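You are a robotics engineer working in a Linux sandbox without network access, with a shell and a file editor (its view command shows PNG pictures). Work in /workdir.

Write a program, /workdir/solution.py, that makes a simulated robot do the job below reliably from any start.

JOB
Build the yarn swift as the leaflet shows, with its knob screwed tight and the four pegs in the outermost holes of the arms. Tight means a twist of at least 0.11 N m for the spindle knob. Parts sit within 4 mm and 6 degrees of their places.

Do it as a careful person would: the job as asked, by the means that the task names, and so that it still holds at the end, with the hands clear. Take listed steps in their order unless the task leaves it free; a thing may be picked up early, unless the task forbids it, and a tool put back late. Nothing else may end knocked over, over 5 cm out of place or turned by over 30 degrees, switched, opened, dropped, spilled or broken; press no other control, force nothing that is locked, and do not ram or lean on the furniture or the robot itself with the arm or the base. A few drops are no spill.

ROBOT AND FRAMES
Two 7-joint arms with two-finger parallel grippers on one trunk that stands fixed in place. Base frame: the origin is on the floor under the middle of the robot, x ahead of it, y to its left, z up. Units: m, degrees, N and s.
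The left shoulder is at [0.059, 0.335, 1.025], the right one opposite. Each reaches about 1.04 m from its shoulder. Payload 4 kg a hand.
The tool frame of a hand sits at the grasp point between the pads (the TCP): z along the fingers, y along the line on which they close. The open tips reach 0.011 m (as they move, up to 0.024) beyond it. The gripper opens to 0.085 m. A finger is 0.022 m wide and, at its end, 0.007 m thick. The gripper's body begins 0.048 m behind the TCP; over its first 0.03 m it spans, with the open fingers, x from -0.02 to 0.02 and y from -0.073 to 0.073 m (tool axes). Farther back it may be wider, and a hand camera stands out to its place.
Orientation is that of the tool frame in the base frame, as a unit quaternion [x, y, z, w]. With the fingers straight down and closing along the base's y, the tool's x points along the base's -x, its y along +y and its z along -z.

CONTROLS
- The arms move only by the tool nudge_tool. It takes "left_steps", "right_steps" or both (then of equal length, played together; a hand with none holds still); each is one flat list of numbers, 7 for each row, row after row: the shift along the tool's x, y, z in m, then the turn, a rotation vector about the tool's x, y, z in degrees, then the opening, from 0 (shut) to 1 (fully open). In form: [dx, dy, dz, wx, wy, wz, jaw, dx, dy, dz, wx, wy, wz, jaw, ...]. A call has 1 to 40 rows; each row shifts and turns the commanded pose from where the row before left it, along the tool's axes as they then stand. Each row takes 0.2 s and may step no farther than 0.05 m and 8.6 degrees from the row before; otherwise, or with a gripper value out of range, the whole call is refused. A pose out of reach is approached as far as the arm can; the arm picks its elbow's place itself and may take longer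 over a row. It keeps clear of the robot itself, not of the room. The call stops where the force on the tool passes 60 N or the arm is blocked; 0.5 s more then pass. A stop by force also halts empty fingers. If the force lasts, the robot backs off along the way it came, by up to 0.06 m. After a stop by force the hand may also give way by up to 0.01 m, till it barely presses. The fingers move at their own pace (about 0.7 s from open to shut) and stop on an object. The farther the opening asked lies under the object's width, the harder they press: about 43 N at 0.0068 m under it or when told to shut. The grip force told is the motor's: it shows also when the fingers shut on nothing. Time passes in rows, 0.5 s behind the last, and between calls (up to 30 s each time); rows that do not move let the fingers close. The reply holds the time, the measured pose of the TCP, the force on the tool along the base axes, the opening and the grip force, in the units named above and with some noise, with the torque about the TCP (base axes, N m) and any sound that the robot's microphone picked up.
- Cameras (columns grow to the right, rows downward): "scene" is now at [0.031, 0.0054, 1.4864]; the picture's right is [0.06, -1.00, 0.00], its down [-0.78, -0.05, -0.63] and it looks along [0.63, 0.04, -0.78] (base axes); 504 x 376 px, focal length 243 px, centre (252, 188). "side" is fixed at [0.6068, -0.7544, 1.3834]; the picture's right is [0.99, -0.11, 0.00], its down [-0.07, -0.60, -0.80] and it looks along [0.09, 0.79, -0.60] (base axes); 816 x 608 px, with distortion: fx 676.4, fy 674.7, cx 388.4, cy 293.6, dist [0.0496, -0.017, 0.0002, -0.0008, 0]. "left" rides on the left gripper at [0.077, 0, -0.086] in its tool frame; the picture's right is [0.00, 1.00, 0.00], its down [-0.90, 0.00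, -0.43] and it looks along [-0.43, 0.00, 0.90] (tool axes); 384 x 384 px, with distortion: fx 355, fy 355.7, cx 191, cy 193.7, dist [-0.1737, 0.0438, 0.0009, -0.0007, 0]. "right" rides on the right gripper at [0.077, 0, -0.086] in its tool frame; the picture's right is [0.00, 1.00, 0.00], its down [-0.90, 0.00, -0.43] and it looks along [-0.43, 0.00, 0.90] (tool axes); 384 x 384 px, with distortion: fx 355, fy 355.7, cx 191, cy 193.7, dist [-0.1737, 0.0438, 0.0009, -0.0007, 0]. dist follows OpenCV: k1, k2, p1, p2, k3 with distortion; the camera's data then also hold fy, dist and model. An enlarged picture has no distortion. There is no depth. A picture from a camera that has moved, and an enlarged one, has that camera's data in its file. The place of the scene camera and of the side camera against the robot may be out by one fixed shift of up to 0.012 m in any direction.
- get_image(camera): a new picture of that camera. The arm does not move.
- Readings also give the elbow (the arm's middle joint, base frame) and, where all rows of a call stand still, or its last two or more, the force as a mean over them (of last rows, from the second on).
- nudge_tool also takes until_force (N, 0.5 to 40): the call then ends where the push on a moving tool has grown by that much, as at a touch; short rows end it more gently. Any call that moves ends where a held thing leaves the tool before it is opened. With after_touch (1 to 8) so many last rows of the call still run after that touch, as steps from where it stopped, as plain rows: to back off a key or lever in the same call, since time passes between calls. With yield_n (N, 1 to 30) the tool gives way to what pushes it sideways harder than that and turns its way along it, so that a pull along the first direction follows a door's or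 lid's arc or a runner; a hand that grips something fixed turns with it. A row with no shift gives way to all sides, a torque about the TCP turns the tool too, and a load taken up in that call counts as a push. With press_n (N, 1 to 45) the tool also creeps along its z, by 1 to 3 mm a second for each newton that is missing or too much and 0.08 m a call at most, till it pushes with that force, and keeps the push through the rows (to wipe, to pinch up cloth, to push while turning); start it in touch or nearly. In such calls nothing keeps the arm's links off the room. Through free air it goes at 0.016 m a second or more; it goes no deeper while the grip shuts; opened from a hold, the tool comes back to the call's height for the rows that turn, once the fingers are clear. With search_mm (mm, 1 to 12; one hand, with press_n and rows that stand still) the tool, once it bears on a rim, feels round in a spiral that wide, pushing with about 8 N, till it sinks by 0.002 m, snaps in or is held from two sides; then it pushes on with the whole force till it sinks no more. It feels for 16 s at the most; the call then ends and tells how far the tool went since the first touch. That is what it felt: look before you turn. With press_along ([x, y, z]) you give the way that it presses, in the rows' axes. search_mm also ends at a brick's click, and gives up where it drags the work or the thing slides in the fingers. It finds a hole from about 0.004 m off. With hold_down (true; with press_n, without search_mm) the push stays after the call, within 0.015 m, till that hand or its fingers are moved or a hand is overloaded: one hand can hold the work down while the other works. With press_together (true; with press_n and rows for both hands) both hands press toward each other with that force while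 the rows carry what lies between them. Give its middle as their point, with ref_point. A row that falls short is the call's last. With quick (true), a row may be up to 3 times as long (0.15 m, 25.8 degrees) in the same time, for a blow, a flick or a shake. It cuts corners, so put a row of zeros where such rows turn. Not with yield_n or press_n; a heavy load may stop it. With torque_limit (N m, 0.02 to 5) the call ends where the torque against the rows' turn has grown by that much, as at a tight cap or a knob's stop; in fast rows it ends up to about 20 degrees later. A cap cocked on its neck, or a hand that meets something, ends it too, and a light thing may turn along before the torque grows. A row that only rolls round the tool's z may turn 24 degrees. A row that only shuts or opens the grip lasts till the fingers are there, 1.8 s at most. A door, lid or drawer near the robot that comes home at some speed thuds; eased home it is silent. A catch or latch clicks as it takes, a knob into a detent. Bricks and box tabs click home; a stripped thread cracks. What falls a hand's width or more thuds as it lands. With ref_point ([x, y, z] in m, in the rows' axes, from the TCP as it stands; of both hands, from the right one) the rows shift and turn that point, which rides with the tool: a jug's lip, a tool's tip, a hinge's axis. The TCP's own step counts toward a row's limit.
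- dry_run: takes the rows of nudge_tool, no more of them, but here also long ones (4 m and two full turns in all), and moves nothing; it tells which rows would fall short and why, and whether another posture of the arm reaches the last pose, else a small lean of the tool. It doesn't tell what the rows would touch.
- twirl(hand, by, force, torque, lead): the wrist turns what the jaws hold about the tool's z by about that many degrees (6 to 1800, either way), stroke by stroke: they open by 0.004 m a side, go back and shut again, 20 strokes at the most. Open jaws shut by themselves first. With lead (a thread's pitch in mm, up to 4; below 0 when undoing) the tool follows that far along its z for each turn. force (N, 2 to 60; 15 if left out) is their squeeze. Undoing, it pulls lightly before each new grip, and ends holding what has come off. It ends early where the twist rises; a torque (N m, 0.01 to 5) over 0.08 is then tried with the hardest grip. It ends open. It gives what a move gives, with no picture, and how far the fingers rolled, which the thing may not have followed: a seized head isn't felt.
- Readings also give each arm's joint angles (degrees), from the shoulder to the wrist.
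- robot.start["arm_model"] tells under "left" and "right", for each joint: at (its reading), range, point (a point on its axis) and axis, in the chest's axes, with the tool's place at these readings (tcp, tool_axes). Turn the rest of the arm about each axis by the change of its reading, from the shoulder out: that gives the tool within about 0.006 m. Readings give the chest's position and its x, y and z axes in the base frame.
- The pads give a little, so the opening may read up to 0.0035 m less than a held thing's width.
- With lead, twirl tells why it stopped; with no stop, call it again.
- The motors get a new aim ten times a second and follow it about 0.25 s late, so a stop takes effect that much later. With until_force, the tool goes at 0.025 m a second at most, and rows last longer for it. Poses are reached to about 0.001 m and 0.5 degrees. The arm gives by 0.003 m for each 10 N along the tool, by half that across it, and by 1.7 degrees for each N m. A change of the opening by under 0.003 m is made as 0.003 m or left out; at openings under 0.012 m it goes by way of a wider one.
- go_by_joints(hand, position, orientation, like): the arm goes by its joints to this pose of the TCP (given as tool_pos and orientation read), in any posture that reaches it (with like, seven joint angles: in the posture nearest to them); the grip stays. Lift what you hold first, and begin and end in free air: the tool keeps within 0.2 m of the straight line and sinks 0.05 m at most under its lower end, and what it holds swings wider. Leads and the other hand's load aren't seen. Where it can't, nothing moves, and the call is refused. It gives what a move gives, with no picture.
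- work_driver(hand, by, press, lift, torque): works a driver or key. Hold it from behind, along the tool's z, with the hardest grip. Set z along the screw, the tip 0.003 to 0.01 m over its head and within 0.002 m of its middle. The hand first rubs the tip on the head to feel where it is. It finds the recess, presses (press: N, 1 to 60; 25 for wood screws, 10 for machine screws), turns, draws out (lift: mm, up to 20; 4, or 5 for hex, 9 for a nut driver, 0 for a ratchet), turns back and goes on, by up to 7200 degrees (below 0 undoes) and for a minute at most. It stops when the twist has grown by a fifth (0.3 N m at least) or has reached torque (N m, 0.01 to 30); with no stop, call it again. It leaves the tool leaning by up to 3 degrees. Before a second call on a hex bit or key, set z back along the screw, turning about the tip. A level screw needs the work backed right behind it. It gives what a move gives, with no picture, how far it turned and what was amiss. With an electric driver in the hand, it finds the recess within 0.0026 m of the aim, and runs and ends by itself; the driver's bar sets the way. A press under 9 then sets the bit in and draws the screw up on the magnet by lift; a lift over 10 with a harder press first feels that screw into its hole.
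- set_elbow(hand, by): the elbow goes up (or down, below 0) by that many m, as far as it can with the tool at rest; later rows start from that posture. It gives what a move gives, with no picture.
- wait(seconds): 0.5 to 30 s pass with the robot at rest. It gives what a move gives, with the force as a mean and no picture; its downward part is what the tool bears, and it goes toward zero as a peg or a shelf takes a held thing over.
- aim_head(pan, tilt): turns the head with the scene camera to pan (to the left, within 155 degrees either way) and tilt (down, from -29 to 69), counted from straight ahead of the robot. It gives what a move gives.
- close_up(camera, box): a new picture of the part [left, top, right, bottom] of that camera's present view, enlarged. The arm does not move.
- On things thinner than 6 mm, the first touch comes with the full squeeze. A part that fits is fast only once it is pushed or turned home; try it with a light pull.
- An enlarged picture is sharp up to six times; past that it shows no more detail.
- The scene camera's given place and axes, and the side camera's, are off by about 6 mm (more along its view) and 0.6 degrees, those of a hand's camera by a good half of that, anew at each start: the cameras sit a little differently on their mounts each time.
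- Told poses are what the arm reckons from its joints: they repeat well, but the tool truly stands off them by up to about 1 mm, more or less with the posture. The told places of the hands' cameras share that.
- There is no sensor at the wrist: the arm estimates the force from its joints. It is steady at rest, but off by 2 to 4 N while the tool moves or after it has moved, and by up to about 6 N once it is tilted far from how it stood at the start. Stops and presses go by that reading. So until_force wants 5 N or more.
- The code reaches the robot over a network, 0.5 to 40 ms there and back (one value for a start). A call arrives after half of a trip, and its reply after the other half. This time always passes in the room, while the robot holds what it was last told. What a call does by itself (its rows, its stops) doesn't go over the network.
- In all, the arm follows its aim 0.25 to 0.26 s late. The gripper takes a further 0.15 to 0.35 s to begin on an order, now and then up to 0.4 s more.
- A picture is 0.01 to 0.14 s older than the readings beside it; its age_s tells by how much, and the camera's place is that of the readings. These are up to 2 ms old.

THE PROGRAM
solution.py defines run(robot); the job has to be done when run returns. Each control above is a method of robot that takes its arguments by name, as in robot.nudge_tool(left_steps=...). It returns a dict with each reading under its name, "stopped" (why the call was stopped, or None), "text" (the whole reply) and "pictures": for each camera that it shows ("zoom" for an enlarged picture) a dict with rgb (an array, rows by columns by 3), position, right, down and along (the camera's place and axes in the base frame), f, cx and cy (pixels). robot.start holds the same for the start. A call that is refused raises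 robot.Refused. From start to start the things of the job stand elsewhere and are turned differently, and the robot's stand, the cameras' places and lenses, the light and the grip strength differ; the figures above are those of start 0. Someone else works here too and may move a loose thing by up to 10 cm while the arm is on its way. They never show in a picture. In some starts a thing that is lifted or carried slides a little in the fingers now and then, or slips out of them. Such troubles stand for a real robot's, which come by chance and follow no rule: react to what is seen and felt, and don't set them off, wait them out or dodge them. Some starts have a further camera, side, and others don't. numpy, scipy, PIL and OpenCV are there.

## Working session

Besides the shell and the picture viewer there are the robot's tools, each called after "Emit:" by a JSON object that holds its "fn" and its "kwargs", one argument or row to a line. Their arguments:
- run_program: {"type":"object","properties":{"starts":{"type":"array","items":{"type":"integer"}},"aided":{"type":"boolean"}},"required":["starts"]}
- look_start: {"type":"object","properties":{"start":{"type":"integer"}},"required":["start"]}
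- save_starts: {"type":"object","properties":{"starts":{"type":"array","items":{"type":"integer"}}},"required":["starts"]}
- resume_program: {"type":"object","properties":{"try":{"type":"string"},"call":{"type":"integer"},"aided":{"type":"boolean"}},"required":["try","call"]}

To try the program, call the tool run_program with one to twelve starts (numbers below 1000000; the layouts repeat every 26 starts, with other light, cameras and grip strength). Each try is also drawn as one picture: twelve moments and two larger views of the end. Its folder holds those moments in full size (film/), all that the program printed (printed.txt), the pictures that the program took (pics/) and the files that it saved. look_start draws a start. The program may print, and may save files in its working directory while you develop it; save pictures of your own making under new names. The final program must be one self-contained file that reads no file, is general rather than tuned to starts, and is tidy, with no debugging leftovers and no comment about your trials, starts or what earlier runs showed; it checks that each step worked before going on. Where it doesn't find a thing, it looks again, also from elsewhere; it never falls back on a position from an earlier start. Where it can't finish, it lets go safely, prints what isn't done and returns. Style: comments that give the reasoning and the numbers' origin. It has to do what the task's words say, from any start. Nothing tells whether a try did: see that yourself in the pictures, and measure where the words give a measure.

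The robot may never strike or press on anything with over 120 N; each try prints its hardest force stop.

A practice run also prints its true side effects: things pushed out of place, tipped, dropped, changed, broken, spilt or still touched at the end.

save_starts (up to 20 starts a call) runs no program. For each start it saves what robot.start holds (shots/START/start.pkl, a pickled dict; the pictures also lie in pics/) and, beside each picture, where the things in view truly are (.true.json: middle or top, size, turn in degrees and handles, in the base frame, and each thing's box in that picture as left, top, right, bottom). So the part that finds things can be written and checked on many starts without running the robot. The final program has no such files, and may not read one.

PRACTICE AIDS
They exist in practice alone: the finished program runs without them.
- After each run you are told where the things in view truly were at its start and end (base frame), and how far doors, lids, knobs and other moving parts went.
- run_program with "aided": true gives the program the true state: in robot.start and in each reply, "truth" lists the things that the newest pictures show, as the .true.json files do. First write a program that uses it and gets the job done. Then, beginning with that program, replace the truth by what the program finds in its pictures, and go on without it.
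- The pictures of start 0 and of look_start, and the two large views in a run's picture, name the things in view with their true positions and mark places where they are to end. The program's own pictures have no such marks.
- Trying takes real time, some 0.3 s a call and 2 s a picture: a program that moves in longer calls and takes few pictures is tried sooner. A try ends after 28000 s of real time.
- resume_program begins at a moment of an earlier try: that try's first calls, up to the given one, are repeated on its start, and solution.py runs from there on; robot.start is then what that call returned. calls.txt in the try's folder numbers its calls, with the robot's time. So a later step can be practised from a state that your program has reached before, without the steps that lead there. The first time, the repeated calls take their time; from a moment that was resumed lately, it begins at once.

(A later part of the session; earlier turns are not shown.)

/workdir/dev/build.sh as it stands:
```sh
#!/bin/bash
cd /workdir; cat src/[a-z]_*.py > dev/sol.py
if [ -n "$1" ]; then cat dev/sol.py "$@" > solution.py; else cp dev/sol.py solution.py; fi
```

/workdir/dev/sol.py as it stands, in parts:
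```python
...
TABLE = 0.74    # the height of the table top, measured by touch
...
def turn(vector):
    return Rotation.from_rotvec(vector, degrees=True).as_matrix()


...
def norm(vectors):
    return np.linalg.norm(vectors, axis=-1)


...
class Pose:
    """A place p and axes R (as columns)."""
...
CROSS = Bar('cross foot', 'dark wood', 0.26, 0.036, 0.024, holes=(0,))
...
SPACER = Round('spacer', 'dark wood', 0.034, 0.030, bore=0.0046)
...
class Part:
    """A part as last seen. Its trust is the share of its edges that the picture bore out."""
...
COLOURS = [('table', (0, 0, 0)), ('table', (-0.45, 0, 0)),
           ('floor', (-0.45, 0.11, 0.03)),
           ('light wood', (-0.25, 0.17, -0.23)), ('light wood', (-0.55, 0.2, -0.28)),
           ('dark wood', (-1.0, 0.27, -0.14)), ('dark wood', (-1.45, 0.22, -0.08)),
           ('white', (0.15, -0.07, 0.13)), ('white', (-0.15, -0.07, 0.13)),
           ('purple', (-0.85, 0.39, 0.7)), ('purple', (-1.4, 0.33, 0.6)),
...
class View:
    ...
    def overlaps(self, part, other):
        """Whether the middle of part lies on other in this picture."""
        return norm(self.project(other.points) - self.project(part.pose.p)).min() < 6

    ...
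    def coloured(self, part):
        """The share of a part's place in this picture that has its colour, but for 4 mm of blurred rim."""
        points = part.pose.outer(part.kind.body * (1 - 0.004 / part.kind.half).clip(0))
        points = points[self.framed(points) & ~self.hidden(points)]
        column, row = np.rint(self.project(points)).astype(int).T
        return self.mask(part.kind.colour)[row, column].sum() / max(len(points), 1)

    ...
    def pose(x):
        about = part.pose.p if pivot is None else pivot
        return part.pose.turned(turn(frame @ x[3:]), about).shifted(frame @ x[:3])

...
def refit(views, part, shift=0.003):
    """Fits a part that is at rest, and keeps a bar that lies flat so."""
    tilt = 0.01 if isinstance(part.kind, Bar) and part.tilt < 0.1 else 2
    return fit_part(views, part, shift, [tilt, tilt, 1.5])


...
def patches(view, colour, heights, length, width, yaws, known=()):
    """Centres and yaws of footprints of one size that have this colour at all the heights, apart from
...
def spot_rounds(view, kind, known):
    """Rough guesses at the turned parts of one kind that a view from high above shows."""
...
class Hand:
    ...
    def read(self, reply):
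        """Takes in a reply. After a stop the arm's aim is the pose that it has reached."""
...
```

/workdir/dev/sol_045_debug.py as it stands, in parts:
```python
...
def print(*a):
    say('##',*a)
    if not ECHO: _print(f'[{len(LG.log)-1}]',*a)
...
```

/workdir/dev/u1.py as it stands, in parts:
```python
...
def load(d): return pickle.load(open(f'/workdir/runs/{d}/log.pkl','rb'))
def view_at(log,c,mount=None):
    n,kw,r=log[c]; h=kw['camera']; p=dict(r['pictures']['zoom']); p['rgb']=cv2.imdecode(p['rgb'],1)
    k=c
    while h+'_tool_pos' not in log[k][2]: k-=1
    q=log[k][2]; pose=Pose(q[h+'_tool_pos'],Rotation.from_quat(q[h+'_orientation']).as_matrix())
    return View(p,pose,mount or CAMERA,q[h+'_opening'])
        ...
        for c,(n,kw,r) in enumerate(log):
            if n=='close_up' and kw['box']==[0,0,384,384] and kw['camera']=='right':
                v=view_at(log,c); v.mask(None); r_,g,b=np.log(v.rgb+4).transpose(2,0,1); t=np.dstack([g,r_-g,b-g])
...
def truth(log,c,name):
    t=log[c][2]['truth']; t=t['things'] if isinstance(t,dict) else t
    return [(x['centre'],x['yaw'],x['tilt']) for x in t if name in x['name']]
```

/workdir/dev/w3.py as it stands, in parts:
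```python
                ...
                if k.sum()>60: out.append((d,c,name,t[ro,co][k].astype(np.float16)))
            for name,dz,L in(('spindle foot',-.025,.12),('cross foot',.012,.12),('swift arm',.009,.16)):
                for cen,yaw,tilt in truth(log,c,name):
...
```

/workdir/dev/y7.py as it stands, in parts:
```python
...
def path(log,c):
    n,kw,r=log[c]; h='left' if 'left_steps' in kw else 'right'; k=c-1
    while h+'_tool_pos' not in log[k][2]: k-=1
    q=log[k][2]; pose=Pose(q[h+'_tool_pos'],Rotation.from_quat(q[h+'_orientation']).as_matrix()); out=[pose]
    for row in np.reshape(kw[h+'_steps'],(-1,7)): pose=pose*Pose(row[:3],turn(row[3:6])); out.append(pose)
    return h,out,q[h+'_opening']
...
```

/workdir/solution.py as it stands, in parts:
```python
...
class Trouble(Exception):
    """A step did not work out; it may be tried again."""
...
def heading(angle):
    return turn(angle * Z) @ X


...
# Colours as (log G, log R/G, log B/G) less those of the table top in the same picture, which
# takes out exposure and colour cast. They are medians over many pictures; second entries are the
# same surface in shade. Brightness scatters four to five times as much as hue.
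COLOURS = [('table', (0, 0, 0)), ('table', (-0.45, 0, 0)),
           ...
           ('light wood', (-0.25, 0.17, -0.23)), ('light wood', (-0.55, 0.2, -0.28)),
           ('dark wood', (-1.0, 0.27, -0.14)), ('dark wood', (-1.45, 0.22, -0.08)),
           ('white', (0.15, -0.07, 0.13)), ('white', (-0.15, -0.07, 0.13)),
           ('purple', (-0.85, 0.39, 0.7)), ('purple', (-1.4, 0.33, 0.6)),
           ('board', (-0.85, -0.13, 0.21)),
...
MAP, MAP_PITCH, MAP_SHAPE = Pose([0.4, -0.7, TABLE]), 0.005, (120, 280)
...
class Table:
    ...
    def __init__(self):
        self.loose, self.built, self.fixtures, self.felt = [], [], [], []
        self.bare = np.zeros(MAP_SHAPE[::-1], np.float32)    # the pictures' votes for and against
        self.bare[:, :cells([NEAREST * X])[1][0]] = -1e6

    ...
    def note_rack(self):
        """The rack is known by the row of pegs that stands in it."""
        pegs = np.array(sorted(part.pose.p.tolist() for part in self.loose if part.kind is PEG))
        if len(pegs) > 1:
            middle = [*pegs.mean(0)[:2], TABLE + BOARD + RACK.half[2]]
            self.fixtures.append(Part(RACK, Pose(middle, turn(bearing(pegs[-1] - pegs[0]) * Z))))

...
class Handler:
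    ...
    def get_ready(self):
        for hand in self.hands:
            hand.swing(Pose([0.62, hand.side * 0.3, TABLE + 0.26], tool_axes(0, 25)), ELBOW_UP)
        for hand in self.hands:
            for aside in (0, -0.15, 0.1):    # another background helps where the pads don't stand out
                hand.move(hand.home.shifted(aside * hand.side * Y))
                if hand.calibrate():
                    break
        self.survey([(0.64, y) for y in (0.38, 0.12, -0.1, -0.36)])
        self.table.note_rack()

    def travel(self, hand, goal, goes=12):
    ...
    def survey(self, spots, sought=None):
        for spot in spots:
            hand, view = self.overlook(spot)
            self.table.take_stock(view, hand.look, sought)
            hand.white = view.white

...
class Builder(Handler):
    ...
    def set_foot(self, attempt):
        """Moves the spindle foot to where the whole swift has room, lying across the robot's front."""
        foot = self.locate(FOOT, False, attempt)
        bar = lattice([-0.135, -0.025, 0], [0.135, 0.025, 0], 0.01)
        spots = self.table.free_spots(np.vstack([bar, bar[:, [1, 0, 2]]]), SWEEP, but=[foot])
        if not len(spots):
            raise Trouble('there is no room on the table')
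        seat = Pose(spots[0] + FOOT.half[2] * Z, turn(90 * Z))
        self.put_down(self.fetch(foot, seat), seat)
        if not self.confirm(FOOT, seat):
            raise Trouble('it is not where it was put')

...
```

```bash
cd /workdir; cat > dev/e10.py <<'E'
import sys; sys.path.insert(0,'dev'); from ed import *
sub(B,'''# takes out exposure and colour cast. They are medians over many pictures; second entries are the
# same surface in shade. Brightness scatters four to five times as much as hue.''',
'''# takes out exposure and colour cast. They are medians over many pictures; second entries are the
# same surface in shade, a third one with a sheen. Brightness scatters four to five times as much as hue.''')
sub(B,"('dark wood', (-1.45, 0.22, -0.08)),\n","('dark wood', (-1.45, 0.22, -0.08)),\n           ('dark wood', (-0.9, 0.17, -0.01)),\n")
sub(D,'''        self.bare = np.zeros(MAP_SHAPE[::-1], np.float32)    # the pictures' votes for and against
''','''        self.forget_ground()

    def forget_ground(self):
        self.bare = np.zeros(MAP_SHAPE[::-1], np.float32)    # the pictures' votes for and against
''')
sub(E,'''        self.survey([(0.64, y) for y in (0.38, 0.12, -0.1, -0.36)])
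        self.table.note_rack()
''','''        self.map_table()
        self.table.note_rack()

    def map_table(self, aside=0 * Z):
        """Four views from above take in the table's whole width."""
        self.table.forget_ground()
        self.survey([np.array([0.64, y, 0]) + aside for y in (0.38, 0.12, -0.1, -0.36)])
''')
sub(F,'''        if not len(spots):
            raise Trouble('there is no room on the table')
''','''        if not len(spots):    # a sheen or a shadow may have misled, which lies elsewhere in another view
            self.map_table(0.04 * heading(100 * attempt))
            raise Trouble('there is no room on the table')
''')
E
python3 dev/e10.py; dev/build.sh; awk 'length>110' solution.py; python3 -m pyflakes solution.py 2>&1 | head; ls dev/*.py | tr '\n' ' '; grep -l REPLAY dev/*
```

```text
python3.13: No module named pyflakes
dev/calls.py dev/cfg.py dev/data.py dev/dbg.py dev/drop.py dev/e1.py dev/e10.py dev/e11.py dev/e2.py dev/e3.py dev/e4.py dev/e5.py dev/e6.py dev/e7.py dev/e8.py dev/e9.py dev/ed.py dev/exp1.py dev/h1.py dev/h2.py dev/h3.py dev/lay.py dev/lib0.py dev/mont.py dev/pegs.py dev/replay.py dev/res.py dev/rnd.py dev/sheet.py dev/show.py dev/sol.py dev/sol_045_debug.py dev/t1.py dev/t10.py dev/t11.py dev/t12.py dev/t13.py dev/t14.py dev/t2.py dev/t3.py dev/t3b.py dev/t4.py dev/t5.py dev/t6.py dev/t7.py dev/t8.py dev/t9.py dev/u1.py dev/u2.py dev/u3.py dev/u4.py dev/u5.py dev/u6.py dev/u7.py dev/v0.py dev/v0b.py dev/v1.py dev/v2.py dev/v3.py dev/v4.py dev/v5.py dev/v6.py dev/viz.py dev/w1.py dev/w2.py dev/w3.py dev/w4.py dev/w5.py dev/w6.py dev/w7.py dev/x1.py dev/x2.py dev/x3.py dev/x4.py dev/x5.py dev/x6.py dev/y1.py dev/y2.py dev/y3.py dev/y4.py dev/y5.py dev/y6.py dev/y7.py dev/z1.py dev/z2.py dev/z3.py dev/z4.py dev/z5.py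 dev/z6.py dev/dbg.py
dev/replay.py
dev/sol_045_debug.pygrep: dev/q: Is a directory
grep: dev/src_v1: Is a directory
grep: dev/src_v2: Is a directory
grep: dev/src_v3: Is a directory
grep: dev/src_v4: Is a directory
grep: dev/src_v5: Is a directory
grep: dev/src_v6: Is a directory
grep: dev/src_v7: Is a directory
grep: dev/src_v8: Is a directory
grep: dev/src_v9: Is a directory
```

```bash
cd /workdir; cat > dev/c1.py <<'E'
from u1 import *
import glob,sol
NEW=list(sol.COLOURS); OLD=[c for c in NEW if c[1]!=(-0.9,0.17,-0.01)]
which=sys.argv[1]; sol.COLOURS[:]=NEW if which=='new' else OLD
tot=dict(found=0,phantom=0,missed=0,bars=0,barph=0,barmiss=0)
for f in sorted(glob.glob('/workdir/runs/0[3-5]*/log.pkl')):
    d=f.split('/')[-2]
    if d[:3] not in('037','038','044','045','054'): continue
    log=load(d); n_=0
    for c,(n,kw,r) in enumerate(log):
        if n=='close_up' and kw['box']==[0,0,384,384] and 'truth' in r:
            v=view_at(log,c)
            if v.camera.p[2]<1.12: continue
            n_+=1
            if n_>8 and abs(v.camera.p[1])<.3: continue
            ts=truth(log,c,'spacer'); feet=truth(log,c,'spindle foot')+truth(log,c,'cross foot')
            known=[Part(CROSS,Pose([p[0],p[1],.755],turn(y*Z))) for p,y,_ in feet]
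            got=[refit([v],g) for g in spot_rounds(v,SPACER,known)]
            got=[g for g in got if g.trust>.55 and v.coloured(g)>.4 and not any(v.overlaps(g,k) for k in known)]
            for g in got:
                if any(norm((g.pose.p-t[0])[:2])<.02 for t in ts): tot['found']+=1
                else: tot['phantom']+=1; print(d,c,'phantom',g.pose.p,g.trust)
            bars=patches(v,'dark wood',(TABLE+.008,TABLE+.024),.26,.036,range(0,180,3))
            for p,y in bars:
                if any(norm((p-t[0])[:2])<.03 for t in feet): tot['bars']+=1
                else: tot['barph']+=1
print(which,tot)
E
(time python3 dev/c1.py old) > /tmp/old.txt 2>&1 & (time python3 dev/c1.py new) > /tmp/new.txt 2>&1; wait; cat /tmp/old.txt /tmp/new.txt
```

```text
Still running in the background as job /tmp/bash_jobs.1000/80fcdfe27c76 (pid 15510).
```

```bash
cd /workdir; cat /tmp/bash_jobs.1000/80fcdfe27c76/rc 2>/dev/null; cat /tmp/old.txt /tmp/new.txt; ps aux | grep c1.py | head; free -m
```

```text
0
old {'found': 89, 'phantom': 0, 'missed': 0, 'bars': 288, 'barph': 15, 'barmiss': 0}

real	9m53.279s
user	9m41.767s
sys	0m4.452s
new {'found': 89, 'phantom': 0, 'missed': 0, 'bars': 296, 'barph': 14, 'barmiss': 0}

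real	9m59.078s
user	9m49.799s
sys	0m4.605s
agent    15663  0.0  0.0   4320  2672 ?        S    04:29   0:00 grep c1.py
               total        used        free      shared  buff/cache   available
Mem:            3984         367        3640          13         200        3617
Swap:              0           0           0
```

```bash
cd /workdir; dev/build.sh; cp -r src dev/src_v10; cmp solution.py dev/sol.py && python3 -c "import ast;ast.parse(open('solution.py').read())" && wc -l solution.py
```

```text
1997 solution.py
```

Emit:
{"fn": "run_program", "kwargs": {
  "starts": [70,76,77,78,79,80,81,82,83,84,85,86]
}}

```text
start 70: the program ran to its end; ended at 1349 s after 901 calls; force stops 0; side effects: none; picture: runs/055_start70/film.png
truly, at the start (base frame, m): spindle foot middle [0.712, 0.071, 0.789], turned -179.0 degrees; cross foot middle [0.713, 0.227, 0.758], turned -178.0 degrees; spindle spacer middle [0.566, -0.342, 0.759], turned -78.0 degrees; nylon washer middle [0.735, -0.335, 0.757], turned -90.0 degrees; nylon washer middle [0.795, -0.335, 0.757], turned -90.0 degrees; swift arm middle [0.705, 0.3, 0.755], turned 0.0 degrees; swift arm middle [0.705, 0.366, 0.755], turned 0.0 degrees; yarn peg middle [0.615, -0.255, 0.792], turned -90.0 degrees; yarn peg middle [0.672, -0.255, 0.792], turned -90.0 degrees; yarn peg middle [0.729, -0.255, 0.792], turned -90.0 degrees; yarn peg middle [0.786, -0.255, 0.792], turned -90.0 degrees; spindle knob middle [0.684, -0.343, 0.757], turned 73.0 degrees; arm board middle [0.705, 0.3, 0.743], turned -90.0 degrees
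truly, at the end (base frame, m): spindle foot middle [0.635, -0.03, 0.789], turned -93.0 degrees; cross foot middle [0.635, -0.03, 0.752], turned 178.0 degrees; spindle spacer middle [0.635, -0.03, 0.779], turned -76.0 degrees; nylon washer middle [0.635, -0.03, 0.797], turned -106.0 degrees; nylon washer middle [0.635, -0.03, 0.821], turned 73.0 degrees; swift arm middle [0.635, -0.029, 0.809], turned 133.0 degrees; swift arm middle [0.635, -0.029, 0.809], turned -138.0 degrees; yarn peg middle [0.529, 0.084, 0.848], turned 14.0 degrees; yarn peg middle [0.751, 0.074, 0.847], turned 46.0 degrees; yarn peg middle [0.742, -0.142, 0.848], turned -44.0 degrees; yarn peg middle [0.52, -0.132, 0.849], turned 170.0 degrees; spindle knob middle [0.635, -0.03, 0.836], turned 71.0 degrees; arm board middle [0.705, 0.3, 0.743], turned -90.0 degrees; peg board middle [0.7, -0.295, 0.751], turned -90.0 degrees
cross foot: it is no longer where it was
The swift is built.

start 76: the program ran to its end; ended at 1288 s after 854 calls; force stops 0; side effects: none; picture: runs/055_start76/film.png
truly, at the start (base frame, m): spindle foot middle [0.689, 0.062, 0.789], turned 65.0 degrees; cross foot middle [0.699, 0.283, 0.758], turned 6.0 degrees; spindle spacer middle [0.61, -0.249, 0.761], turned 111.0 degrees; nylon washer middle [0.735, -0.285, 0.757], turned -90.0 degrees; nylon washer middle [0.795, -0.285, 0.757], turned -90.0 degrees; swift arm middle [0.691, 0.342, 0.755], turned -178.0 degrees; swift arm middle [0.685, 0.416, 0.755], turned 6.0 degrees; yarn peg middle [0.615, -0.205, 0.792], turned -90.0 degrees; yarn peg middle [0.672, -0.205, 0.792], turned -90.0 degrees; yarn peg middle [0.729, -0.205, 0.792], turned -90.0 degrees; yarn peg middle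 [0.786, -0.205, 0.792], turned -90.0 degrees; spindle knob middle [0.53, -0.194, 0.751], turned 99.0 degrees; peg board middle [0.7, -0.245, 0.751], turned -90.0 degrees; arm board middle [0.692, 0.35, 0.743], turned -84.0 degrees
truly, at the end (base frame, m): spindle foot middle [0.636, -0.004, 0.789], turned 91.0 degrees; cross foot middle [0.636, -0.004, 0.752], turned 0.0 degrees; spindle spacer middle [0.636, -0.004, 0.779], turned 45.0 degrees; nylon washer middle [0.636, -0.004, 0.797], turned -105.0 degrees; nylon washer middle [0.636, -0.004, 0.821], turned 76.0 degrees; swift arm middle [0.635, -0.003, 0.809], turned -45.0 degrees; swift arm middle [0.635, -0.003, 0.809], turned -134.0 degrees; yarn peg middle [0.525, 0.107, 0.848], turned 59.0 degrees; yarn peg middle [0.742, 0.109, 0.847], turned 46.0 degrees; yarn peg middle [0.745, -0.112, 0.848], turned -47.0 degrees; yarn peg middle [0.528, -0.116, 0.848], turned -132.0 degrees; spindle knob middle [0.635, -0.004, 0.836], turned 71.0 degrees; arm board middle [0.692, 0.35, 0.743], turned -84.0 degrees; peg board middle [0.7, -0.245, 0.751], turned -90.0 degrees
The swift is built.

start 77: the program ran to its end; ended at 1264 s after 837 calls; force stops 0; side effects: none; picture: runs/055_start77/film.png
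truly, at the start (base frame, m): spindle foot middle [0.714, -0.137, 0.789], turned -10.0 degrees; cross foot middle [0.688, 0.168, 0.758], turned 0.0 degrees; spindle spacer middle [0.532, -0.38, 0.755], turned -173.0 degrees; nylon washer middle [0.735, -0.385, 0.757], turned -90.0 degrees; nylon washer middle [0.795, -0.385, 0.757], turned -90.0 degrees; swift arm middle [0.688, 0.236, 0.755], turned 0.0 degrees; swift arm middle [0.689, 0.302, 0.755], turned 0.0 degrees; yarn peg middle [0.615, -0.305, 0.792], turned -90.0 degrees; yarn peg middle [0.672, -0.305, 0.792], turned -90.0 degrees; yarn peg middle [0.729, -0.305, 0.792], turned -90.0 degrees; yarn peg middle [0.786, -0.305, 0.792], turned -90.0 degrees; spindle knob middle [0.607, -0.353, 0.757], turned 177.0 degrees; arm board middle [0.688, 0.236, 0.743], turned -90.0 degrees; peg board middle [0.7, -0.345, 0.751], turned -90.0 degrees
truly, at the end (base frame, m): spindle foot middle [0.635, -0.03, 0.789], turned 89.0 degrees; cross foot middle [0.636, -0.031, 0.752], turned -1.0 degrees; spindle spacer middle [0.636, -0.03, 0.779], turned -169.0 degrees; nylon washer middle [0.636, -0.03, 0.797], turned -79.0 degrees; nylon washer middle [0.635, -0.03, 0.821], turned 75.0 degrees; swift arm middle [0.635, -0.03, 0.809], turned 133.0 degrees; swift arm middle [0.635, -0.03, 0.809], turned -136.0 degrees; yarn peg middle [0.529, 0.084, 0.848], turned 59.0 degrees; yarn peg middle [0.746, 0.077, 0.849], turned 46.0 degrees; yarn peg middle [0.74, -0.145, 0.848], turned -46.0 degrees; yarn peg middle [0.523, -0.138, 0.847], turned -133.0 degrees; spindle knob middle [0.635, -0.03, 0.836], turned 118.0 degrees; peg board middle [0.7, -0.345, 0.751], turned -90.0 degrees; arm board middle [0.688, 0.236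, 0.743], turned -90.0 degrees
The swift is built.

start 78: the program ran to its end; ended at 1267 s after 833 calls; force stops 0; side effects: none; picture: runs/055_start78/film.png
truly, at the start (base frame, m): spindle foot middle [0.678, -0.037, 0.789], turned 156.0 degrees; cross foot middle [0.69, 0.225, 0.758], turned 1.0 degrees; spindle spacer middle [0.536, -0.324, 0.755], turned 141.0 degrees; nylon washer middle [0.735, -0.335, 0.757], turned -90.0 degrees; nylon washer middle [0.795, -0.335, 0.757], turned -90.0 degrees; swift arm middle [0.688, 0.293, 0.755], turned 1.0 degrees; swift arm middle [0.687, 0.359, 0.755], turned 1.0 degrees; yarn peg middle [0.615, -0.255, 0.792], turned -90.0 degrees; yarn peg middle [0.672, -0.255, 0.792], turned -90.0 degrees; yarn peg middle [0.729, -0.255, 0.792], turned -90.0 degrees; yarn peg middle [0.786, -0.255, 0.792], turned -90.0 degrees; spindle knob middle [0.672, -0.335, 0.757], turned 0.0 degrees; arm board middle [0.688, 0.293, 0.743], turned -89.0 degrees; peg board middle [0.7, -0.295, 0.751], turned -90.0 degrees
truly, at the end (base frame, m): spindle foot middle [0.634, -0.03, 0.789], turned -92.0 degrees; cross foot middle [0.634, -0.03, 0.752], turned -2.0 degrees; spindle spacer middle [0.634, -0.03, 0.779], turned 138.0 degrees; nylon washer middle [0.634, -0.03, 0.797], turned -102.0 degrees; nylon washer middle [0.634, -0.03, 0.821], turned 71.0 degrees; swift arm middle [0.634, -0.029, 0.809], turned 134.0 degrees; swift arm middle [0.634, -0.029, 0.809], turned -137.0 degrees; yarn peg middle [0.527, 0.083, 0.848], turned 14.0 degrees; yarn peg middle [0.748, 0.076, 0.847], turned 46.0 degrees; yarn peg middle [0.741, -0.141, 0.848], turned -23.0 degrees; yarn peg middle [0.52,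 -0.134, 0.849], turned 171.0 degrees; spindle knob middle [0.634, -0.03, 0.836], turned -17.0 degrees; arm board middle [0.688, 0.293, 0.743], turned -89.0 degrees; peg board middle [0.7, -0.295, 0.751], turned -90.0 degrees
The swift is built.

start 79: the program ran to its end; ended at 1407 s after 944 calls; force stops 0; side effects: none; picture: runs/055_start79/film.png
truly, at the start (base frame, m): spindle foot middle [0.683, 0.073, 0.789], turned -27.0 degrees; cross foot middle [0.692, 0.223, 0.758], turned -3.0 degrees; spindle spacer middle [0.535, -0.236, 0.755], turned -93.0 degrees; nylon washer middle [0.742, -0.338, 0.757], turned -91.0 degrees; nylon washer middle [0.802, -0.339, 0.757], turned -91.0 degrees; swift arm middle [0.695, 0.291, 0.755], turned -3.0 degrees; swift arm middle [0.699, 0.357, 0.755], turned -3.0 degrees; yarn peg middle [0.623, -0.257, 0.792], turned -91.0 degrees; yarn peg middle [0.68, -0.258, 0.792], turned -91.0 degrees; yarn peg middle [0.737, -0.258, 0.792], turned -91.0 degrees; yarn peg middle [0.794, -0.259, 0.792], turned -91.0 degrees; spindle knob middle [0.541, -0.328, 0.751], turned -79.0 degrees; arm board middle [0.695, 0.291, 0.743], turned -93.0 degrees
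truly, at the end (base frame, m): spindle foot middle [0.64, -0.024, 0.789], turned -92.0 degrees; cross foot middle [0.64, -0.024, 0.752], turned -2.0 degrees; spindle spacer middle [0.64, -0.024, 0.779], turned -106.0 degrees; nylon washer middle [0.64, -0.024, 0.797], turned -106.0 degrees; nylon washer middle [0.64, -0.023, 0.821], turned 76.0 degrees; swift arm middle [0.64, -0.023, 0.809], turned 134.0 degrees; swift arm middle [0.64, -0.023, 0.809], turned -135.0 degrees; yarn peg middle [0.531, 0.089, 0.848], turned 1.0 degrees; yarn peg middle [0.749, 0.087, 0.847], turned 48.0 degrees; yarn peg middle [0.748, -0.133, 0.848], turned -45.0 degrees; yarn peg middle [0.531, -0.133, 0.849], turned -147.0 degrees; spindle knob middle [0.64, -0.024, 0.836], turned -79.0 degrees; arm board middle [0.695, 0.291, 0.743], turned -93.0 degrees; peg board middle [0.707, -0.298, 0.751], turned -91.0 degrees
spacer: it is no longer where it was
spacer: it slipped out of the fingers
peg: it slipped out of the fingers
The swift is built.

start 80: the program ran to its end; ended at 1284 s after 845 calls; force stops 0; side effects: none; picture: runs/055_start80/film.png
truly, at the start (base frame, m): spindle foot middle [0.707, -0.089, 0.789], turned 108.0 degrees; cross foot middle [0.705, 0.182, 0.758], turned 0.0 degrees; spindle spacer middle [0.538, -0.291, 0.755], turned -19.0 degrees; nylon washer middle [0.735, -0.385, 0.757], turned -90.0 degrees; nylon washer middle [0.795, -0.385, 0.757], turned -90.0 degrees; swift arm middle [0.705, 0.25, 0.755], turned 0.0 degrees; swift arm middle [0.705, 0.316, 0.755], turned 0.0 degrees; yarn peg middle [0.615, -0.305, 0.792], turned -90.0 degrees; yarn peg middle [0.672, -0.305, 0.792], turned -90.0 degrees; yarn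 peg middle [0.729, -0.305, 0.792], turned -90.0 degrees; yarn peg middle [0.786, -0.305, 0.792], turned -90.0 degrees; spindle knob middle [0.672, -0.385, 0.757], turned 0.0 degrees; peg board middle [0.7, -0.345, 0.751], turned -90.0 degrees; arm board middle [0.705, 0.25, 0.743], turned -90.0 degrees
truly, at the end (base frame, m): spindle foot middle [0.635, -0.03, 0.789], turned 91.0 degrees; cross foot middle [0.635, -0.03, 0.752], turned 0.0 degrees; spindle spacer middle [0.635, -0.031, 0.779], turned -18.0 degrees; nylon washer middle [0.635, -0.031, 0.797], turned -78.0 degrees; nylon washer middle [0.634, -0.03, 0.821], turned 75.0 degrees; swift arm middle [0.634, -0.029, 0.809], turned 135.0 degrees; swift arm middle [0.635, -0.029, 0.809], turned -134.0 degrees; yarn peg middle [0.525, 0.081, 0.848], turned 58.0 degrees; yarn peg middle [0.742, 0.083, 0.847], turned 47.0 degrees; yarn peg middle [0.743, -0.14, 0.848], turned -48.0 degrees; yarn peg middle [0.528, -0.141, 0.849], turned -133.0 degrees; spindle knob middle [0.635, -0.03, 0.836], turned -14.0 degrees; peg board middle [0.7, -0.345, 0.751], turned -90.0 degrees; arm board middle [0.705, 0.25, 0.743], turned -90.0 degrees
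The swift is built.

start 81: the program ran to its end; ended at 1247 s after 817 calls; force stops 0; side effects: none; picture: runs/055_start81/film.png
truly, at the start (base frame, m): spindle foot middle [0.704, 0.076, 0.789], turned -174.0 degrees; cross foot middle [0.697, 0.218, 0.758], turned -3.0 degrees; spindle spacer middle [0.544, -0.336, 0.755], turned -43.0 degrees; nylon washer middle [0.735, -0.335, 0.757], turned -90.0 degrees; nylon washer middle [0.795, -0.335, 0.757], turned -90.0 degrees; swift arm middle [0.701, 0.285, 0.755], turned -3.0 degrees; swift arm middle [0.705, 0.351, 0.755], turned -3.0 degrees; yarn peg middle [0.615, -0.255, 0.792], turned -90.0 degrees; yarn peg middle [0.672, -0.255, 0.792], turned -90.0 degrees; yarn peg middle [0.729, -0.255, 0.792], turned -90.0 degrees; yarn peg middle [0.786, -0.255, 0.792], turned -90.0 degrees; spindle knob middle [0.534, -0.259, 0.751], turned 159.0 degrees; arm board middle [0.701, 0.285, 0.743], turned -93.0 degrees
truly, at the end (base frame, m): spindle foot middle [0.634, -0.03, 0.789], turned -89.0 degrees; cross foot middle [0.634, -0.03, 0.752], turned 0.0 degrees; spindle spacer middle [0.634, -0.03, 0.779], turned -44.0 degrees; nylon washer middle [0.634, -0.029, 0.797], turned -104.0 degrees; nylon washer middle [0.634, -0.03, 0.821], turned 80.0 degrees; swift arm middle [0.633, -0.03, 0.809], turned 137.0 degrees; swift arm middle [0.633, -0.03, 0.809], turned -132.0 degrees; yarn peg middle [0.52, 0.076, 0.848], turned 14.0 degrees; yarn peg middle [0.736, 0.086, 0.849], turned 48.0 degrees; yarn peg middle [0.746, -0.135, 0.848], turned -45.0 degrees; yarn peg middle [0.53, -0.146, 0.847], turned -131.0 degrees; spindle knob middle [0.634, -0.03, 0.836], turned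 161.0 degrees; peg board middle [0.7, -0.295, 0.751], turned -90.0 degrees; arm board middle [0.701, 0.285, 0.743], turned -93.0 degrees
The swift is built.

start 82: the program ran to its end; ended at 2608 s after 1858 calls; force stops 0; side effects: none; picture: runs/055_start82/film.png
truly, at the start (base frame, m): spindle foot middle [0.691, -0.011, 0.789], turned 120.0 degrees; cross foot middle [0.695, 0.236, 0.758], turned 1.0 degrees; spindle spacer middle [0.66, -0.32, 0.761], turned 98.0 degrees; nylon washer middle [0.735, -0.335, 0.757], turned -90.0 degrees; nylon washer middle [0.795, -0.335, 0.757], turned -90.0 degrees; swift arm middle [0.694, 0.304, 0.755], turned 1.0 degrees; swift arm middle [0.692, 0.37, 0.755], turned 1.0 degrees; yarn peg middle [0.615, -0.255, 0.792], turned -90.0 degrees; yarn peg middle [0.672, -0.255, 0.792], turned -90.0 degrees; yarn peg middle [0.729, -0.255, 0.792], turned -90.0 degrees; yarn peg middle [0.786, -0.255, 0.792], turned -90.0 degrees; spindle knob middle [0.539, -0.286, 0.751], turned 77.0 degrees; peg board middle [0.7, -0.295, 0.751], turned -90.0 degrees
truly, at the end (base frame, m): spindle foot middle [0.632, -0.022, 0.789], turned 90.0 degrees; cross foot middle [0.632, -0.022, 0.752], turned 1.0 degrees; spindle spacer middle [0.632, -0.022, 0.779], turned 74.0 degrees; nylon washer middle [0.632, -0.022, 0.797], turned -76.0 degrees; nylon washer middle [0.632, -0.021, 0.821], turned -100.0 degrees; swift arm middle [0.632, -0.021, 0.809], turned -44.0 degrees; swift arm middle [0.632, -0.021, 0.809], turned 48.0 degrees; yarn peg middle [0.737, 0.094, 0.847], turned 34.0 degrees; yarn peg middle [0.528, -0.135, 0.849], turned -106.0 degrees; yarn peg middle [0.744, -0.127, 0.848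], turned -100.0 degrees; yarn peg middle [0.519, 0.087, 0.848], turned 133.0 degrees; spindle knob middle [0.632, -0.022, 0.836], turned 78.0 degrees; arm board middle [0.694, 0.303, 0.743], turned -89.0 degrees; peg board middle [0.7, -0.295, 0.751], turned -90.0 degrees
peg: the fingers had no room to grip it
peg: the fingers had no room to grip it
The swift is built.

start 83: the program ran to its end; ended at 781 s after 604 calls; force stops 0; side effects: none; picture: runs/055_start83/film.png
truly, at the start (base frame, m): spindle foot middle [0.687, 0.002, 0.789], turned 155.0 degrees; cross foot middle [0.695, 0.218, 0.758], turned 2.0 degrees; spindle spacer middle [0.542, -0.243, 0.755], turned 178.0 degrees; nylon washer middle [0.735, -0.335, 0.757], turned -90.0 degrees; nylon washer middle [0.795, -0.335, 0.757], turned -90.0 degrees; swift arm middle [0.693, 0.286, 0.755], turned 2.0 degrees; swift arm middle [0.691, 0.352, 0.755], turned 2.0 degrees; yarn peg middle [0.615, -0.255, 0.792], turned -90.0 degrees; yarn peg middle [0.672, -0.255, 0.792], turned -90.0 degrees; yarn peg middle [0.729, -0.255, 0.792], turned -90.0 degrees; yarn peg middle [0.786, -0.255, 0.792], turned -90.0 degrees; spindle knob middle [0.543, -0.338, 0.751], turned -88.0 degrees; peg board middle [0.7, -0.295, 0.751], turned -90.0 degrees; arm board middle [0.693, 0.286, 0.743], turned -88.0 degrees
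truly, at the end (base frame, m): spindle foot middle [0.634, -0.03, 0.789], turned -91.0 degrees; cross foot middle [0.633, -0.03, 0.752], turned 0.0 degrees; spindle spacer middle [0.633, -0.03, 0.779], turned 178.0 degrees; nylon washer middle [0.634, -0.029, 0.797], turned -105.0 degrees; nylon washer middle [0.795, -0.335, 0.757], turned -90.0 degrees; swift arm middle [0.683, 0.266, 0.761], turned 1.0 degrees; swift arm middle [0.691, 0.352, 0.755], turned 2.0 degrees; yarn peg middle [0.615, -0.255, 0.792], turned -90.0 degrees; yarn peg middle [0.672, -0.255, 0.792], turned -90.0 degrees; yarn peg middle [0.729, -0.255, 0.792], turned -90.0 degrees; yarn peg middle [0.786, -0.255, 0.792], turned -90.0 degrees; spindle knob middle [0.543, -0.338, 0.751], turned -88.0 degrees; arm board middle [0.693, 0.286, 0.743], turned -88.0 degrees; peg board middle [0.7, -0.295, 0.751], turned -90.0 degrees
arm: it slipped out of the fingers
arm: it slipped out of the fingers
arm: it is nowhere to be seen
arm: it is nowhere to be seen
arm: it is nowhere to be seen
arm: it is nowhere to be seen
Gave up at: arm. Not built in: 2 x arm, 1 x washer, 1 x knob, 4 x peg.

start 84: the program ran to its end; ended at 1357 s after 881 calls; force stops 0; side effects: none; picture: runs/055_start84/film.png
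truly, at the start (base frame, m): spindle foot middle [0.697, -0.005, 0.789], turned 125.0 degrees; cross foot middle [0.698, 0.275, 0.758], turned -5.0 degrees; spindle spacer middle [0.541, -0.204, 0.755], turned -95.0 degrees; nylon washer middle [0.735, -0.285, 0.757], turned -90.0 degrees; nylon washer middle [0.795, -0.285, 0.757], turned -90.0 degrees; swift arm middle [0.703, 0.343, 0.755], turned -5.0 degrees; swift arm middle [0.708, 0.409, 0.755], turned -5.0 degrees; yarn peg middle [0.615, -0.205, 0.792], turned -90.0 degrees; yarn peg middle [0.672, -0.205, 0.792], turned -90.0 degrees; yarn peg middle [0.729, -0.205, 0.792], turned -90.0 degrees; yarn peg middle [0.786, -0.205, 0.792], turned -90.0 degrees; spindle knob middle [0.611, -0.262, 0.757], turned -15.0 degrees; arm board middle [0.703, 0.343, 0.743], turned -95.0 degrees
truly, at the end (base frame, m): spindle foot middle [0.632, -0.011, 0.789], turned 90.0 degrees; cross foot middle [0.632, -0.011, 0.752], turned -1.0 degrees; spindle spacer middle [0.632, -0.011, 0.779], turned -94.0 degrees; nylon washer middle [0.632, -0.011, 0.797], turned -94.0 degrees; nylon washer middle [0.632, -0.011, 0.821], turned 74.0 degrees; swift arm middle [0.632, -0.011, 0.809], turned 134.0 degrees; swift arm middle [0.632, -0.011, 0.809], turned -135.0 degrees; yarn peg middle [0.525, 0.101, 0.848], turned 60.0 degrees; yarn peg middle [0.741, 0.099, 0.849], turned 46.0 degrees; yarn peg middle [0.739, -0.123, 0.848], turned -48.0 degrees; yarn peg middle [0.522, -0.121, 0.847], turned -133.0 degrees; spindle knob middle [0.632, -0.011, 0.836], turned -44.0 degrees; arm board middle [0.703, 0.343, 0.743], turned -95.0 degrees; peg board middle [0.7, -0.245, 0.751], turned -90.0 degrees
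The swift is built.

start 85: the program ran to its end; ended at 1320 s after 846 calls; force stops 0; side effects: none; picture: runs/055_start85/film.png
truly, at the start (base frame, m): spindle foot middle [0.729, -0.096, 0.789], turned -88.0 degrees; cross foot middle [0.692, 0.185, 0.758], turned 1.0 degrees; spindle spacer middle [0.583, -0.37, 0.761], turned -23.0 degrees; nylon washer middle [0.735, -0.385, 0.757], turned -90.0 degrees; nylon washer middle [0.795, -0.385, 0.757], turned -90.0 degrees; swift arm middle [0.691, 0.253, 0.755], turned 1.0 degrees; swift arm middle [0.69, 0.319, 0.755], turned 1.0 degrees; yarn peg middle [0.615, -0.305, 0.792], turned -90.0 degrees; yarn peg middle [0.672, -0.305, 0.792], turned -90.0 degrees; yarn peg middle [0.729, -0.305, 0.792], turned -90.0 degrees; yarn peg middle [0.786, -0.305, 0.792], turned -90.0 degrees; spindle knob middle [0.672, -0.385, 0.757], turned 0.0 degrees; arm board middle [0.691, 0.253, 0.743], turned -89.0 degrees
truly, at the end (base frame, m): spindle foot middle [0.632, -0.029, 0.789], turned -90.0 degrees; cross foot middle [0.632, -0.029, 0.752], turned 0.0 degrees; spindle spacer middle [0.632, -0.029, 0.779], turned -16.0 degrees; nylon washer middle [0.632, -0.029, 0.797], turned -76.0 degrees; nylon washer middle [0.633, -0.03, 0.821], turned 65.0 degrees; swift arm middle [0.633, -0.029, 0.809], turned 134.0 degrees; swift arm middle [0.633, -0.029, 0.809], turned -135.0 degrees; yarn peg middle [0.526, 0.083, 0.848], turned 60.0 degrees; yarn peg middle [0.742, 0.081, 0.847], turned 47.0 degrees; yarn peg middle [0.741, -0.141, 0.848], turned -48.0 degrees; yarn peg middle [0.524, -0.138, 0.849], turned -133.0 degrees; spindle knob middle [0.632, -0.029, 0.836], turned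 -15.0 degrees; peg board middle [0.7, -0.345, 0.751], turned -90.0 degrees; arm board middle [0.691, 0.253, 0.743], turned -89.0 degrees
The swift is built.

start 86: the program ran to its end; ended at 1344 s after 894 calls; force stops 0; side effects: none; picture: runs/055_start86/film.png
truly, at the start (base frame, m): spindle foot middle [0.704, 0.082, 0.789], turned 177.0 degrees; cross foot middle [0.709, 0.222, 0.758], turned 1.0 degrees; spindle spacer middle [0.587, -0.299, 0.761], turned -101.0 degrees; nylon washer middle [0.735, -0.335, 0.757], turned -90.0 degrees; nylon washer middle [0.795, -0.335, 0.757], turned -90.0 degrees; swift arm middle [0.708, 0.29, 0.755], turned 1.0 degrees; swift arm middle [0.707, 0.356, 0.755], turned 1.0 degrees; yarn peg middle [0.615, -0.255, 0.792], turned -90.0 degrees; yarn peg middle [0.672, -0.255, 0.792], turned -90.0 degrees; yarn peg middle [0.729, -0.255, 0.792], turned -90.0 degrees; yarn peg middle [0.786, -0.255, 0.792], turned -90.0 degrees; spindle knob middle [0.532, -0.288, 0.751], turned 30.0 degrees; peg board middle [0.7, -0.295, 0.751], turned -90.0 degrees; arm board middle [0.708, 0.29, 0.743], turned -89.0 degrees
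truly, at the end (base frame, m): spindle foot middle [0.635, -0.022, 0.789], turned -89.0 degrees; cross foot middle [0.635, -0.022, 0.752], turned 1.0 degrees; spindle spacer middle [0.635, -0.022, 0.779], turned -133.0 degrees; nylon washer middle [0.635, -0.022, 0.797], turned -103.0 degrees; nylon washer middle [0.635, -0.022, 0.821], turned 68.0 degrees; swift arm middle [0.635, -0.021, 0.809], turned 135.0 degrees; swift arm middle [0.635, -0.021, 0.809], turned -134.0 degrees; yarn peg middle [0.526, 0.089, 0.848], turned 60.0 degrees; yarn peg middle [0.743, 0.091, 0.847], turned 65.0 degrees; yarn peg middle [0.744, -0.131, 0.848], turned -25.0 degrees; yarn peg middle [0.528, -0.132, 0.849], turned -133.0 degrees; spindle knob middle [0.635, -0.022, 0.836], turned 32.0 degrees; peg board middle [0.7, -0.295, 0.751], turned -90.0 degrees; arm board middle [0.708, 0.29, 0.743], turned -89.0 degrees
cross foot: it slipped out of the fingers
The swift is built.
```

```bash
cd /workdir; cat dev/sheet.py; ls runs/055_start83 runs/055_start83/film; sed -n '300,470p' runs/055_start83/calls.txt | cut -c1-110 | awk '{printf "%s | ", $0} END{print ""}' | cut -c1-6000
```

```text
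import sys,glob,cv2,numpy as np,os
run,a,b=sys.argv[1],int(sys.argv[2]),int(sys.argv[3]); size=int(sys.argv[4]) if len(sys.argv)>4 else 200
calls={int(l.split()[0]):l.split()[1] for l in open(f'/workdir/runs/{run}/calls.txt') if l.split()[0].isdigit()}
fs=sorted((int(os.path.basename(f).split('_')[0]),f) for f in glob.glob(f'/workdir/runs/{run}/pics/*_zoom.png'))
ims=[]
for n,f in fs:
    if a<=n<=b:
        im=cv2.resize(cv2.imread(f),(size,size),interpolation=cv2.INTER_AREA); cv2.putText(im,f'{n} {calls.get(n,"")}',(3,14),0,.45,(0,0,255),1); ims.append(im)
c=1600//size
while len(ims)%c: ims.append(ims[0]*0)
cv2.imwrite('/workdir/pics/m.png',np.vstack([np.hstack(ims[i:i+c]) for i in range(0,len(ims),c)])); print(len(ims))
runs/055_start83:
calls.txt
film
film.png
pics
printed.txt
solution.py

runs/055_start83/film:
00_0s.png
01_28s.png
02_64s.png
03_90s.png
04_127s.png
05_184s.png
06_255s.png
07_324s.png
08_447s.png
09_555s.png
10_726s.png
11_781s.png
300 404.7 s nudge_tool | 301 405.4 s go_by_joints | 302 407.3 s nudge_tool | 303 409.6 s nudge_tool | 304 411.3 s nudge_tool | 305 411.3 s close_up | 306 411.6 s close_up | 307 411.9 s close_up | 308 415.0 s nudge_tool | 309 416.1 s nudge_tool | 310 416.9 s go_by_joints | 311 420.8 s nudge_tool | 312 421.5 s nudge_tool | 313 421.5 s close_up | 314 423.0 s nudge_tool | 315 423.8 s go_by_joints | 316 426.3 s nudge_tool | 317 426.3 s close_up | 318 427.4 s nudge_tool | 319 428.2 s go_by_joints | 320 430.3 s nudge_tool | 321 430.3 s close_up | 322 430.4 s close_up | 323 435.1 s nudge_tool | 324 436.2 s nudge_tool | 325 436.9 s go_by_joints | 326 439.0 s nudge_tool | 327 439.7 s nudge_tool | 328 439.7 s close_up | 329 440.1 s close_up | 330 440.4 s close_up | 331 444.1 s nudge_tool | 332 444.8 s nudge_tool | 333 444.8 s close_up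 | 334 445.1 s close_up | 335 446.8 s nudge_tool | 336 447.5 s go_by_joints | 337 451.0 s nudge_tool | 338 452.1 s nudge_tool | 339 452.9 s go_by_joints | 340 456.4 s nudge_tool | 341 457.1 s nudge_tool | 342 457.2 s close_up | 343 457.5 s close_up | 344 459.3 s nudge_tool | 345 460.1 s go_by_joints | 346 463.2 s nudge_tool | 347 463.9 s nudge_tool | 348 463.9 s close_up | 349 465.7 s nudge_tool | 350 466.5 s go_by_joints | 351 469.4 s nudge_tool | 352 470.1 s nudge_tool | 353 470.1 s close_up | 354 471.7 s nudge_tool | 355 472.4 s go_by_joints | 356 476.0 s nudge_tool | 357 476.7 s nudge_tool | 358 476.7 s close_up | 359 478.4 s nudge_tool | 360 479.1 s go_by_joints | 361 482.2 s nudge_tool | 362 482.9 s nudge_tool | 363 482.9 s close_up | 364 484.5 s nudge_tool | 365 485.2 s go_by_joints | 366 489.6 s nudge_tool | 367 490.7 s nudge_tool | 368 491.4 s go_by_joints | 369 494.1 s nudge_tool | 370 494.9 s nudge_tool | 371 494.9 s close_up | 372 495.2 s close_up | 373 495.5 s close_up | 374 497.2 s nudge_tool | 375 497.9 s go_by_joints | 376 501.2 s nudge_tool | 377 501.9 s nudge_tool | 378 502.0 s close_up | 379 502.3 s close_up | 380 503.8 s nudge_tool | 381 504.5 s go_by_joints | 382 507.0 s nudge_tool | 383 508.1 s nudge_tool | 384 508.9 s go_by_joints | 385 512.8 s nudge_tool | 386 513.5 s nudge_tool | 387 513.5 s close_up | 388 515.0 s nudge_tool | 389 515.8 s go_by_joints | 390 518.3 s nudge_tool | 391 518.4 s close_up | 392 519.5 s nudge_tool | 393 520.2 s go_by_joints | 394 522.3 s nudge_tool | 395 522.3 s close_up | 396 522.4 s close_up | 397 527.0 s nudge_tool | 398 528.1 s nudge_tool | 399 528.9 s go_by_joints | 400 531.0 s nudge_tool | 401 531.7 s nudge_tool | 402 531.7 s close_up | 403 532.0 s close_up | 404 532.4 s close_up | 405 536.1 s nudge_tool | 406 536.8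 s nudge_tool | 407 536.8 s close_up | 408 537.1 s close_up | 409 538.8 s nudge_tool | 410 539.5 s go_by_joints | 411 543.0 s nudge_tool | 412 544.1 s nudge_tool | 413 544.9 s go_by_joints | 414 548.4 s nudge_tool | 415 549.1 s nudge_tool | 416 549.2 s close_up | 417 549.5 s close_up | 418 551.3 s nudge_tool | 419 552.0 s go_by_joints | 420 555.1 s nudge_tool | 421 555.9 s nudge_tool | 422 555.9 s close_up | 423 557.6 s nudge_tool | 424 558.4 s go_by_joints | 425 561.3 s nudge_tool | 426 562.0 s nudge_tool | 427 562.0 s close_up | 428 563.6 s nudge_tool | 429 564.3 s go_by_joints | 430 567.8 s nudge_tool | 431 568.5 s nudge_tool | 432 568.5 s close_up | 433 570.2 s nudge_tool | 434 570.9 s go_by_joints | 435 574.0 s nudge_tool | 436 574.8 s nudge_tool | 437 574.8 s close_up | 438 576.3 s nudge_tool | 439 577.0 s go_by_joints | 440 581.3 s nudge_tool | 441 582.5 s nudge_tool | 442 583.3 s go_by_joints | 443 586.0 s nudge_tool | 444 586.7 s nudge_tool | 445 586.7 s close_up | 446 587.0 s close_up | 447 587.3 s close_up | 448 588.9 s nudge_tool | 449 589.7 s go_by_joints | 450 593.0 s nudge_tool | 451 593.7 s nudge_tool | 452 593.7 s close_up | 453 594.0 s close_up | 454 595.5 s nudge_tool | 455 596.3 s go_by_joints | 456 598.8 s nudge_tool | 457 599.9 s nudge_tool | 458 600.6 s go_by_joints | 459 604.5 s nudge_tool | 460 605.3 s nudge_tool | 461 605.3 s close_up | 462 606.8 s nudge_tool | 463 607.5 s go_by_joints | 464 610.0 s nudge_tool | 465 610.0 s close_up | 466 611.1 s nudge_tool | 467 611.9 s go_by_joints | 468 614.0 s nudge_tool | 469 614.0 s close_up | 470 614.1 s close_up | 
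```

View /workdir/runs/055_start83/film.png

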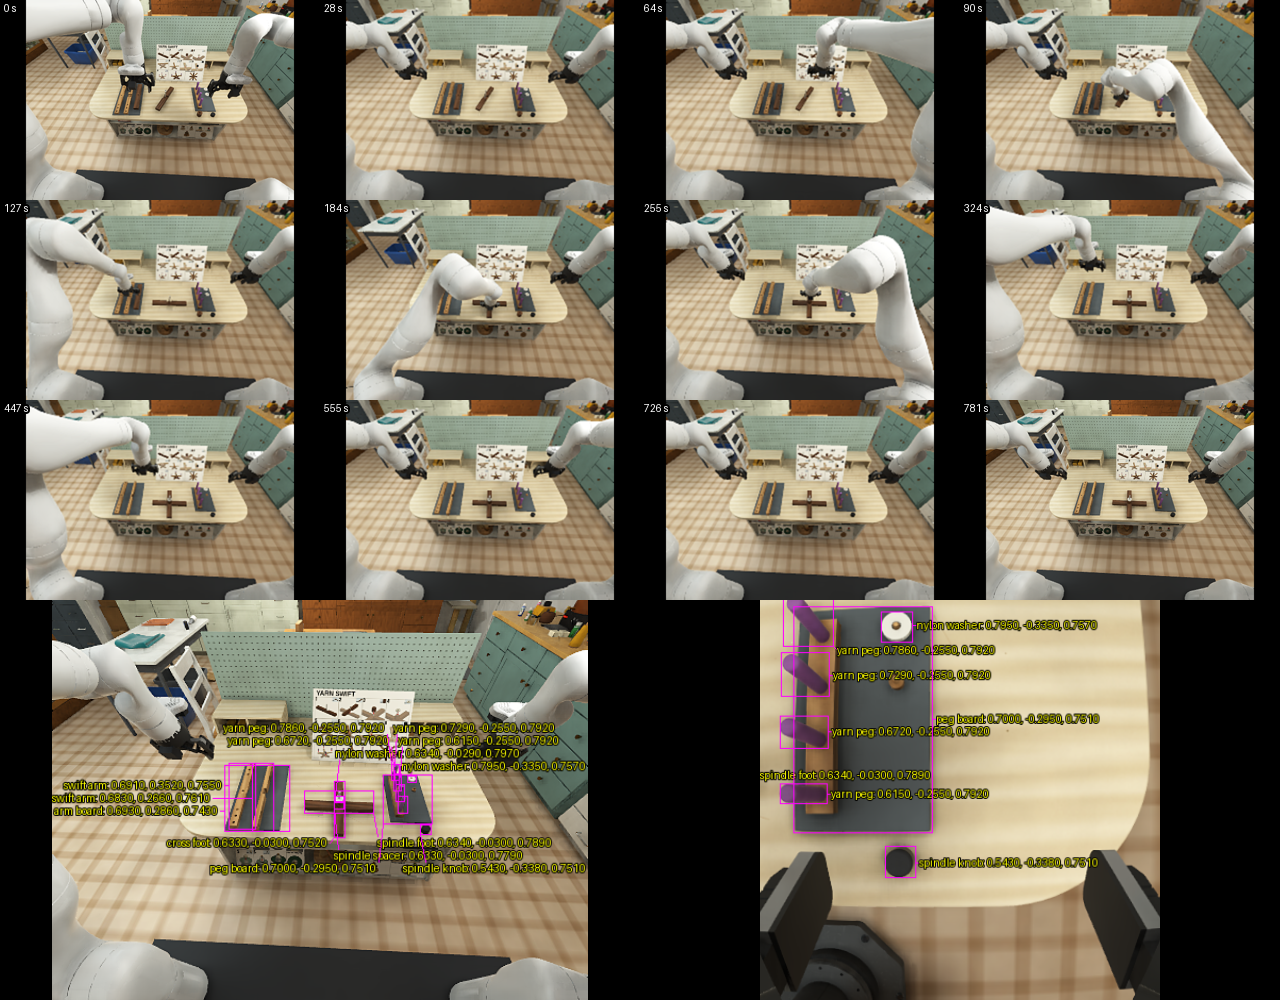

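```bash
cd /workdir; python3 dev/sheet.py 055_start83 215 335 228
```

```text
35
```

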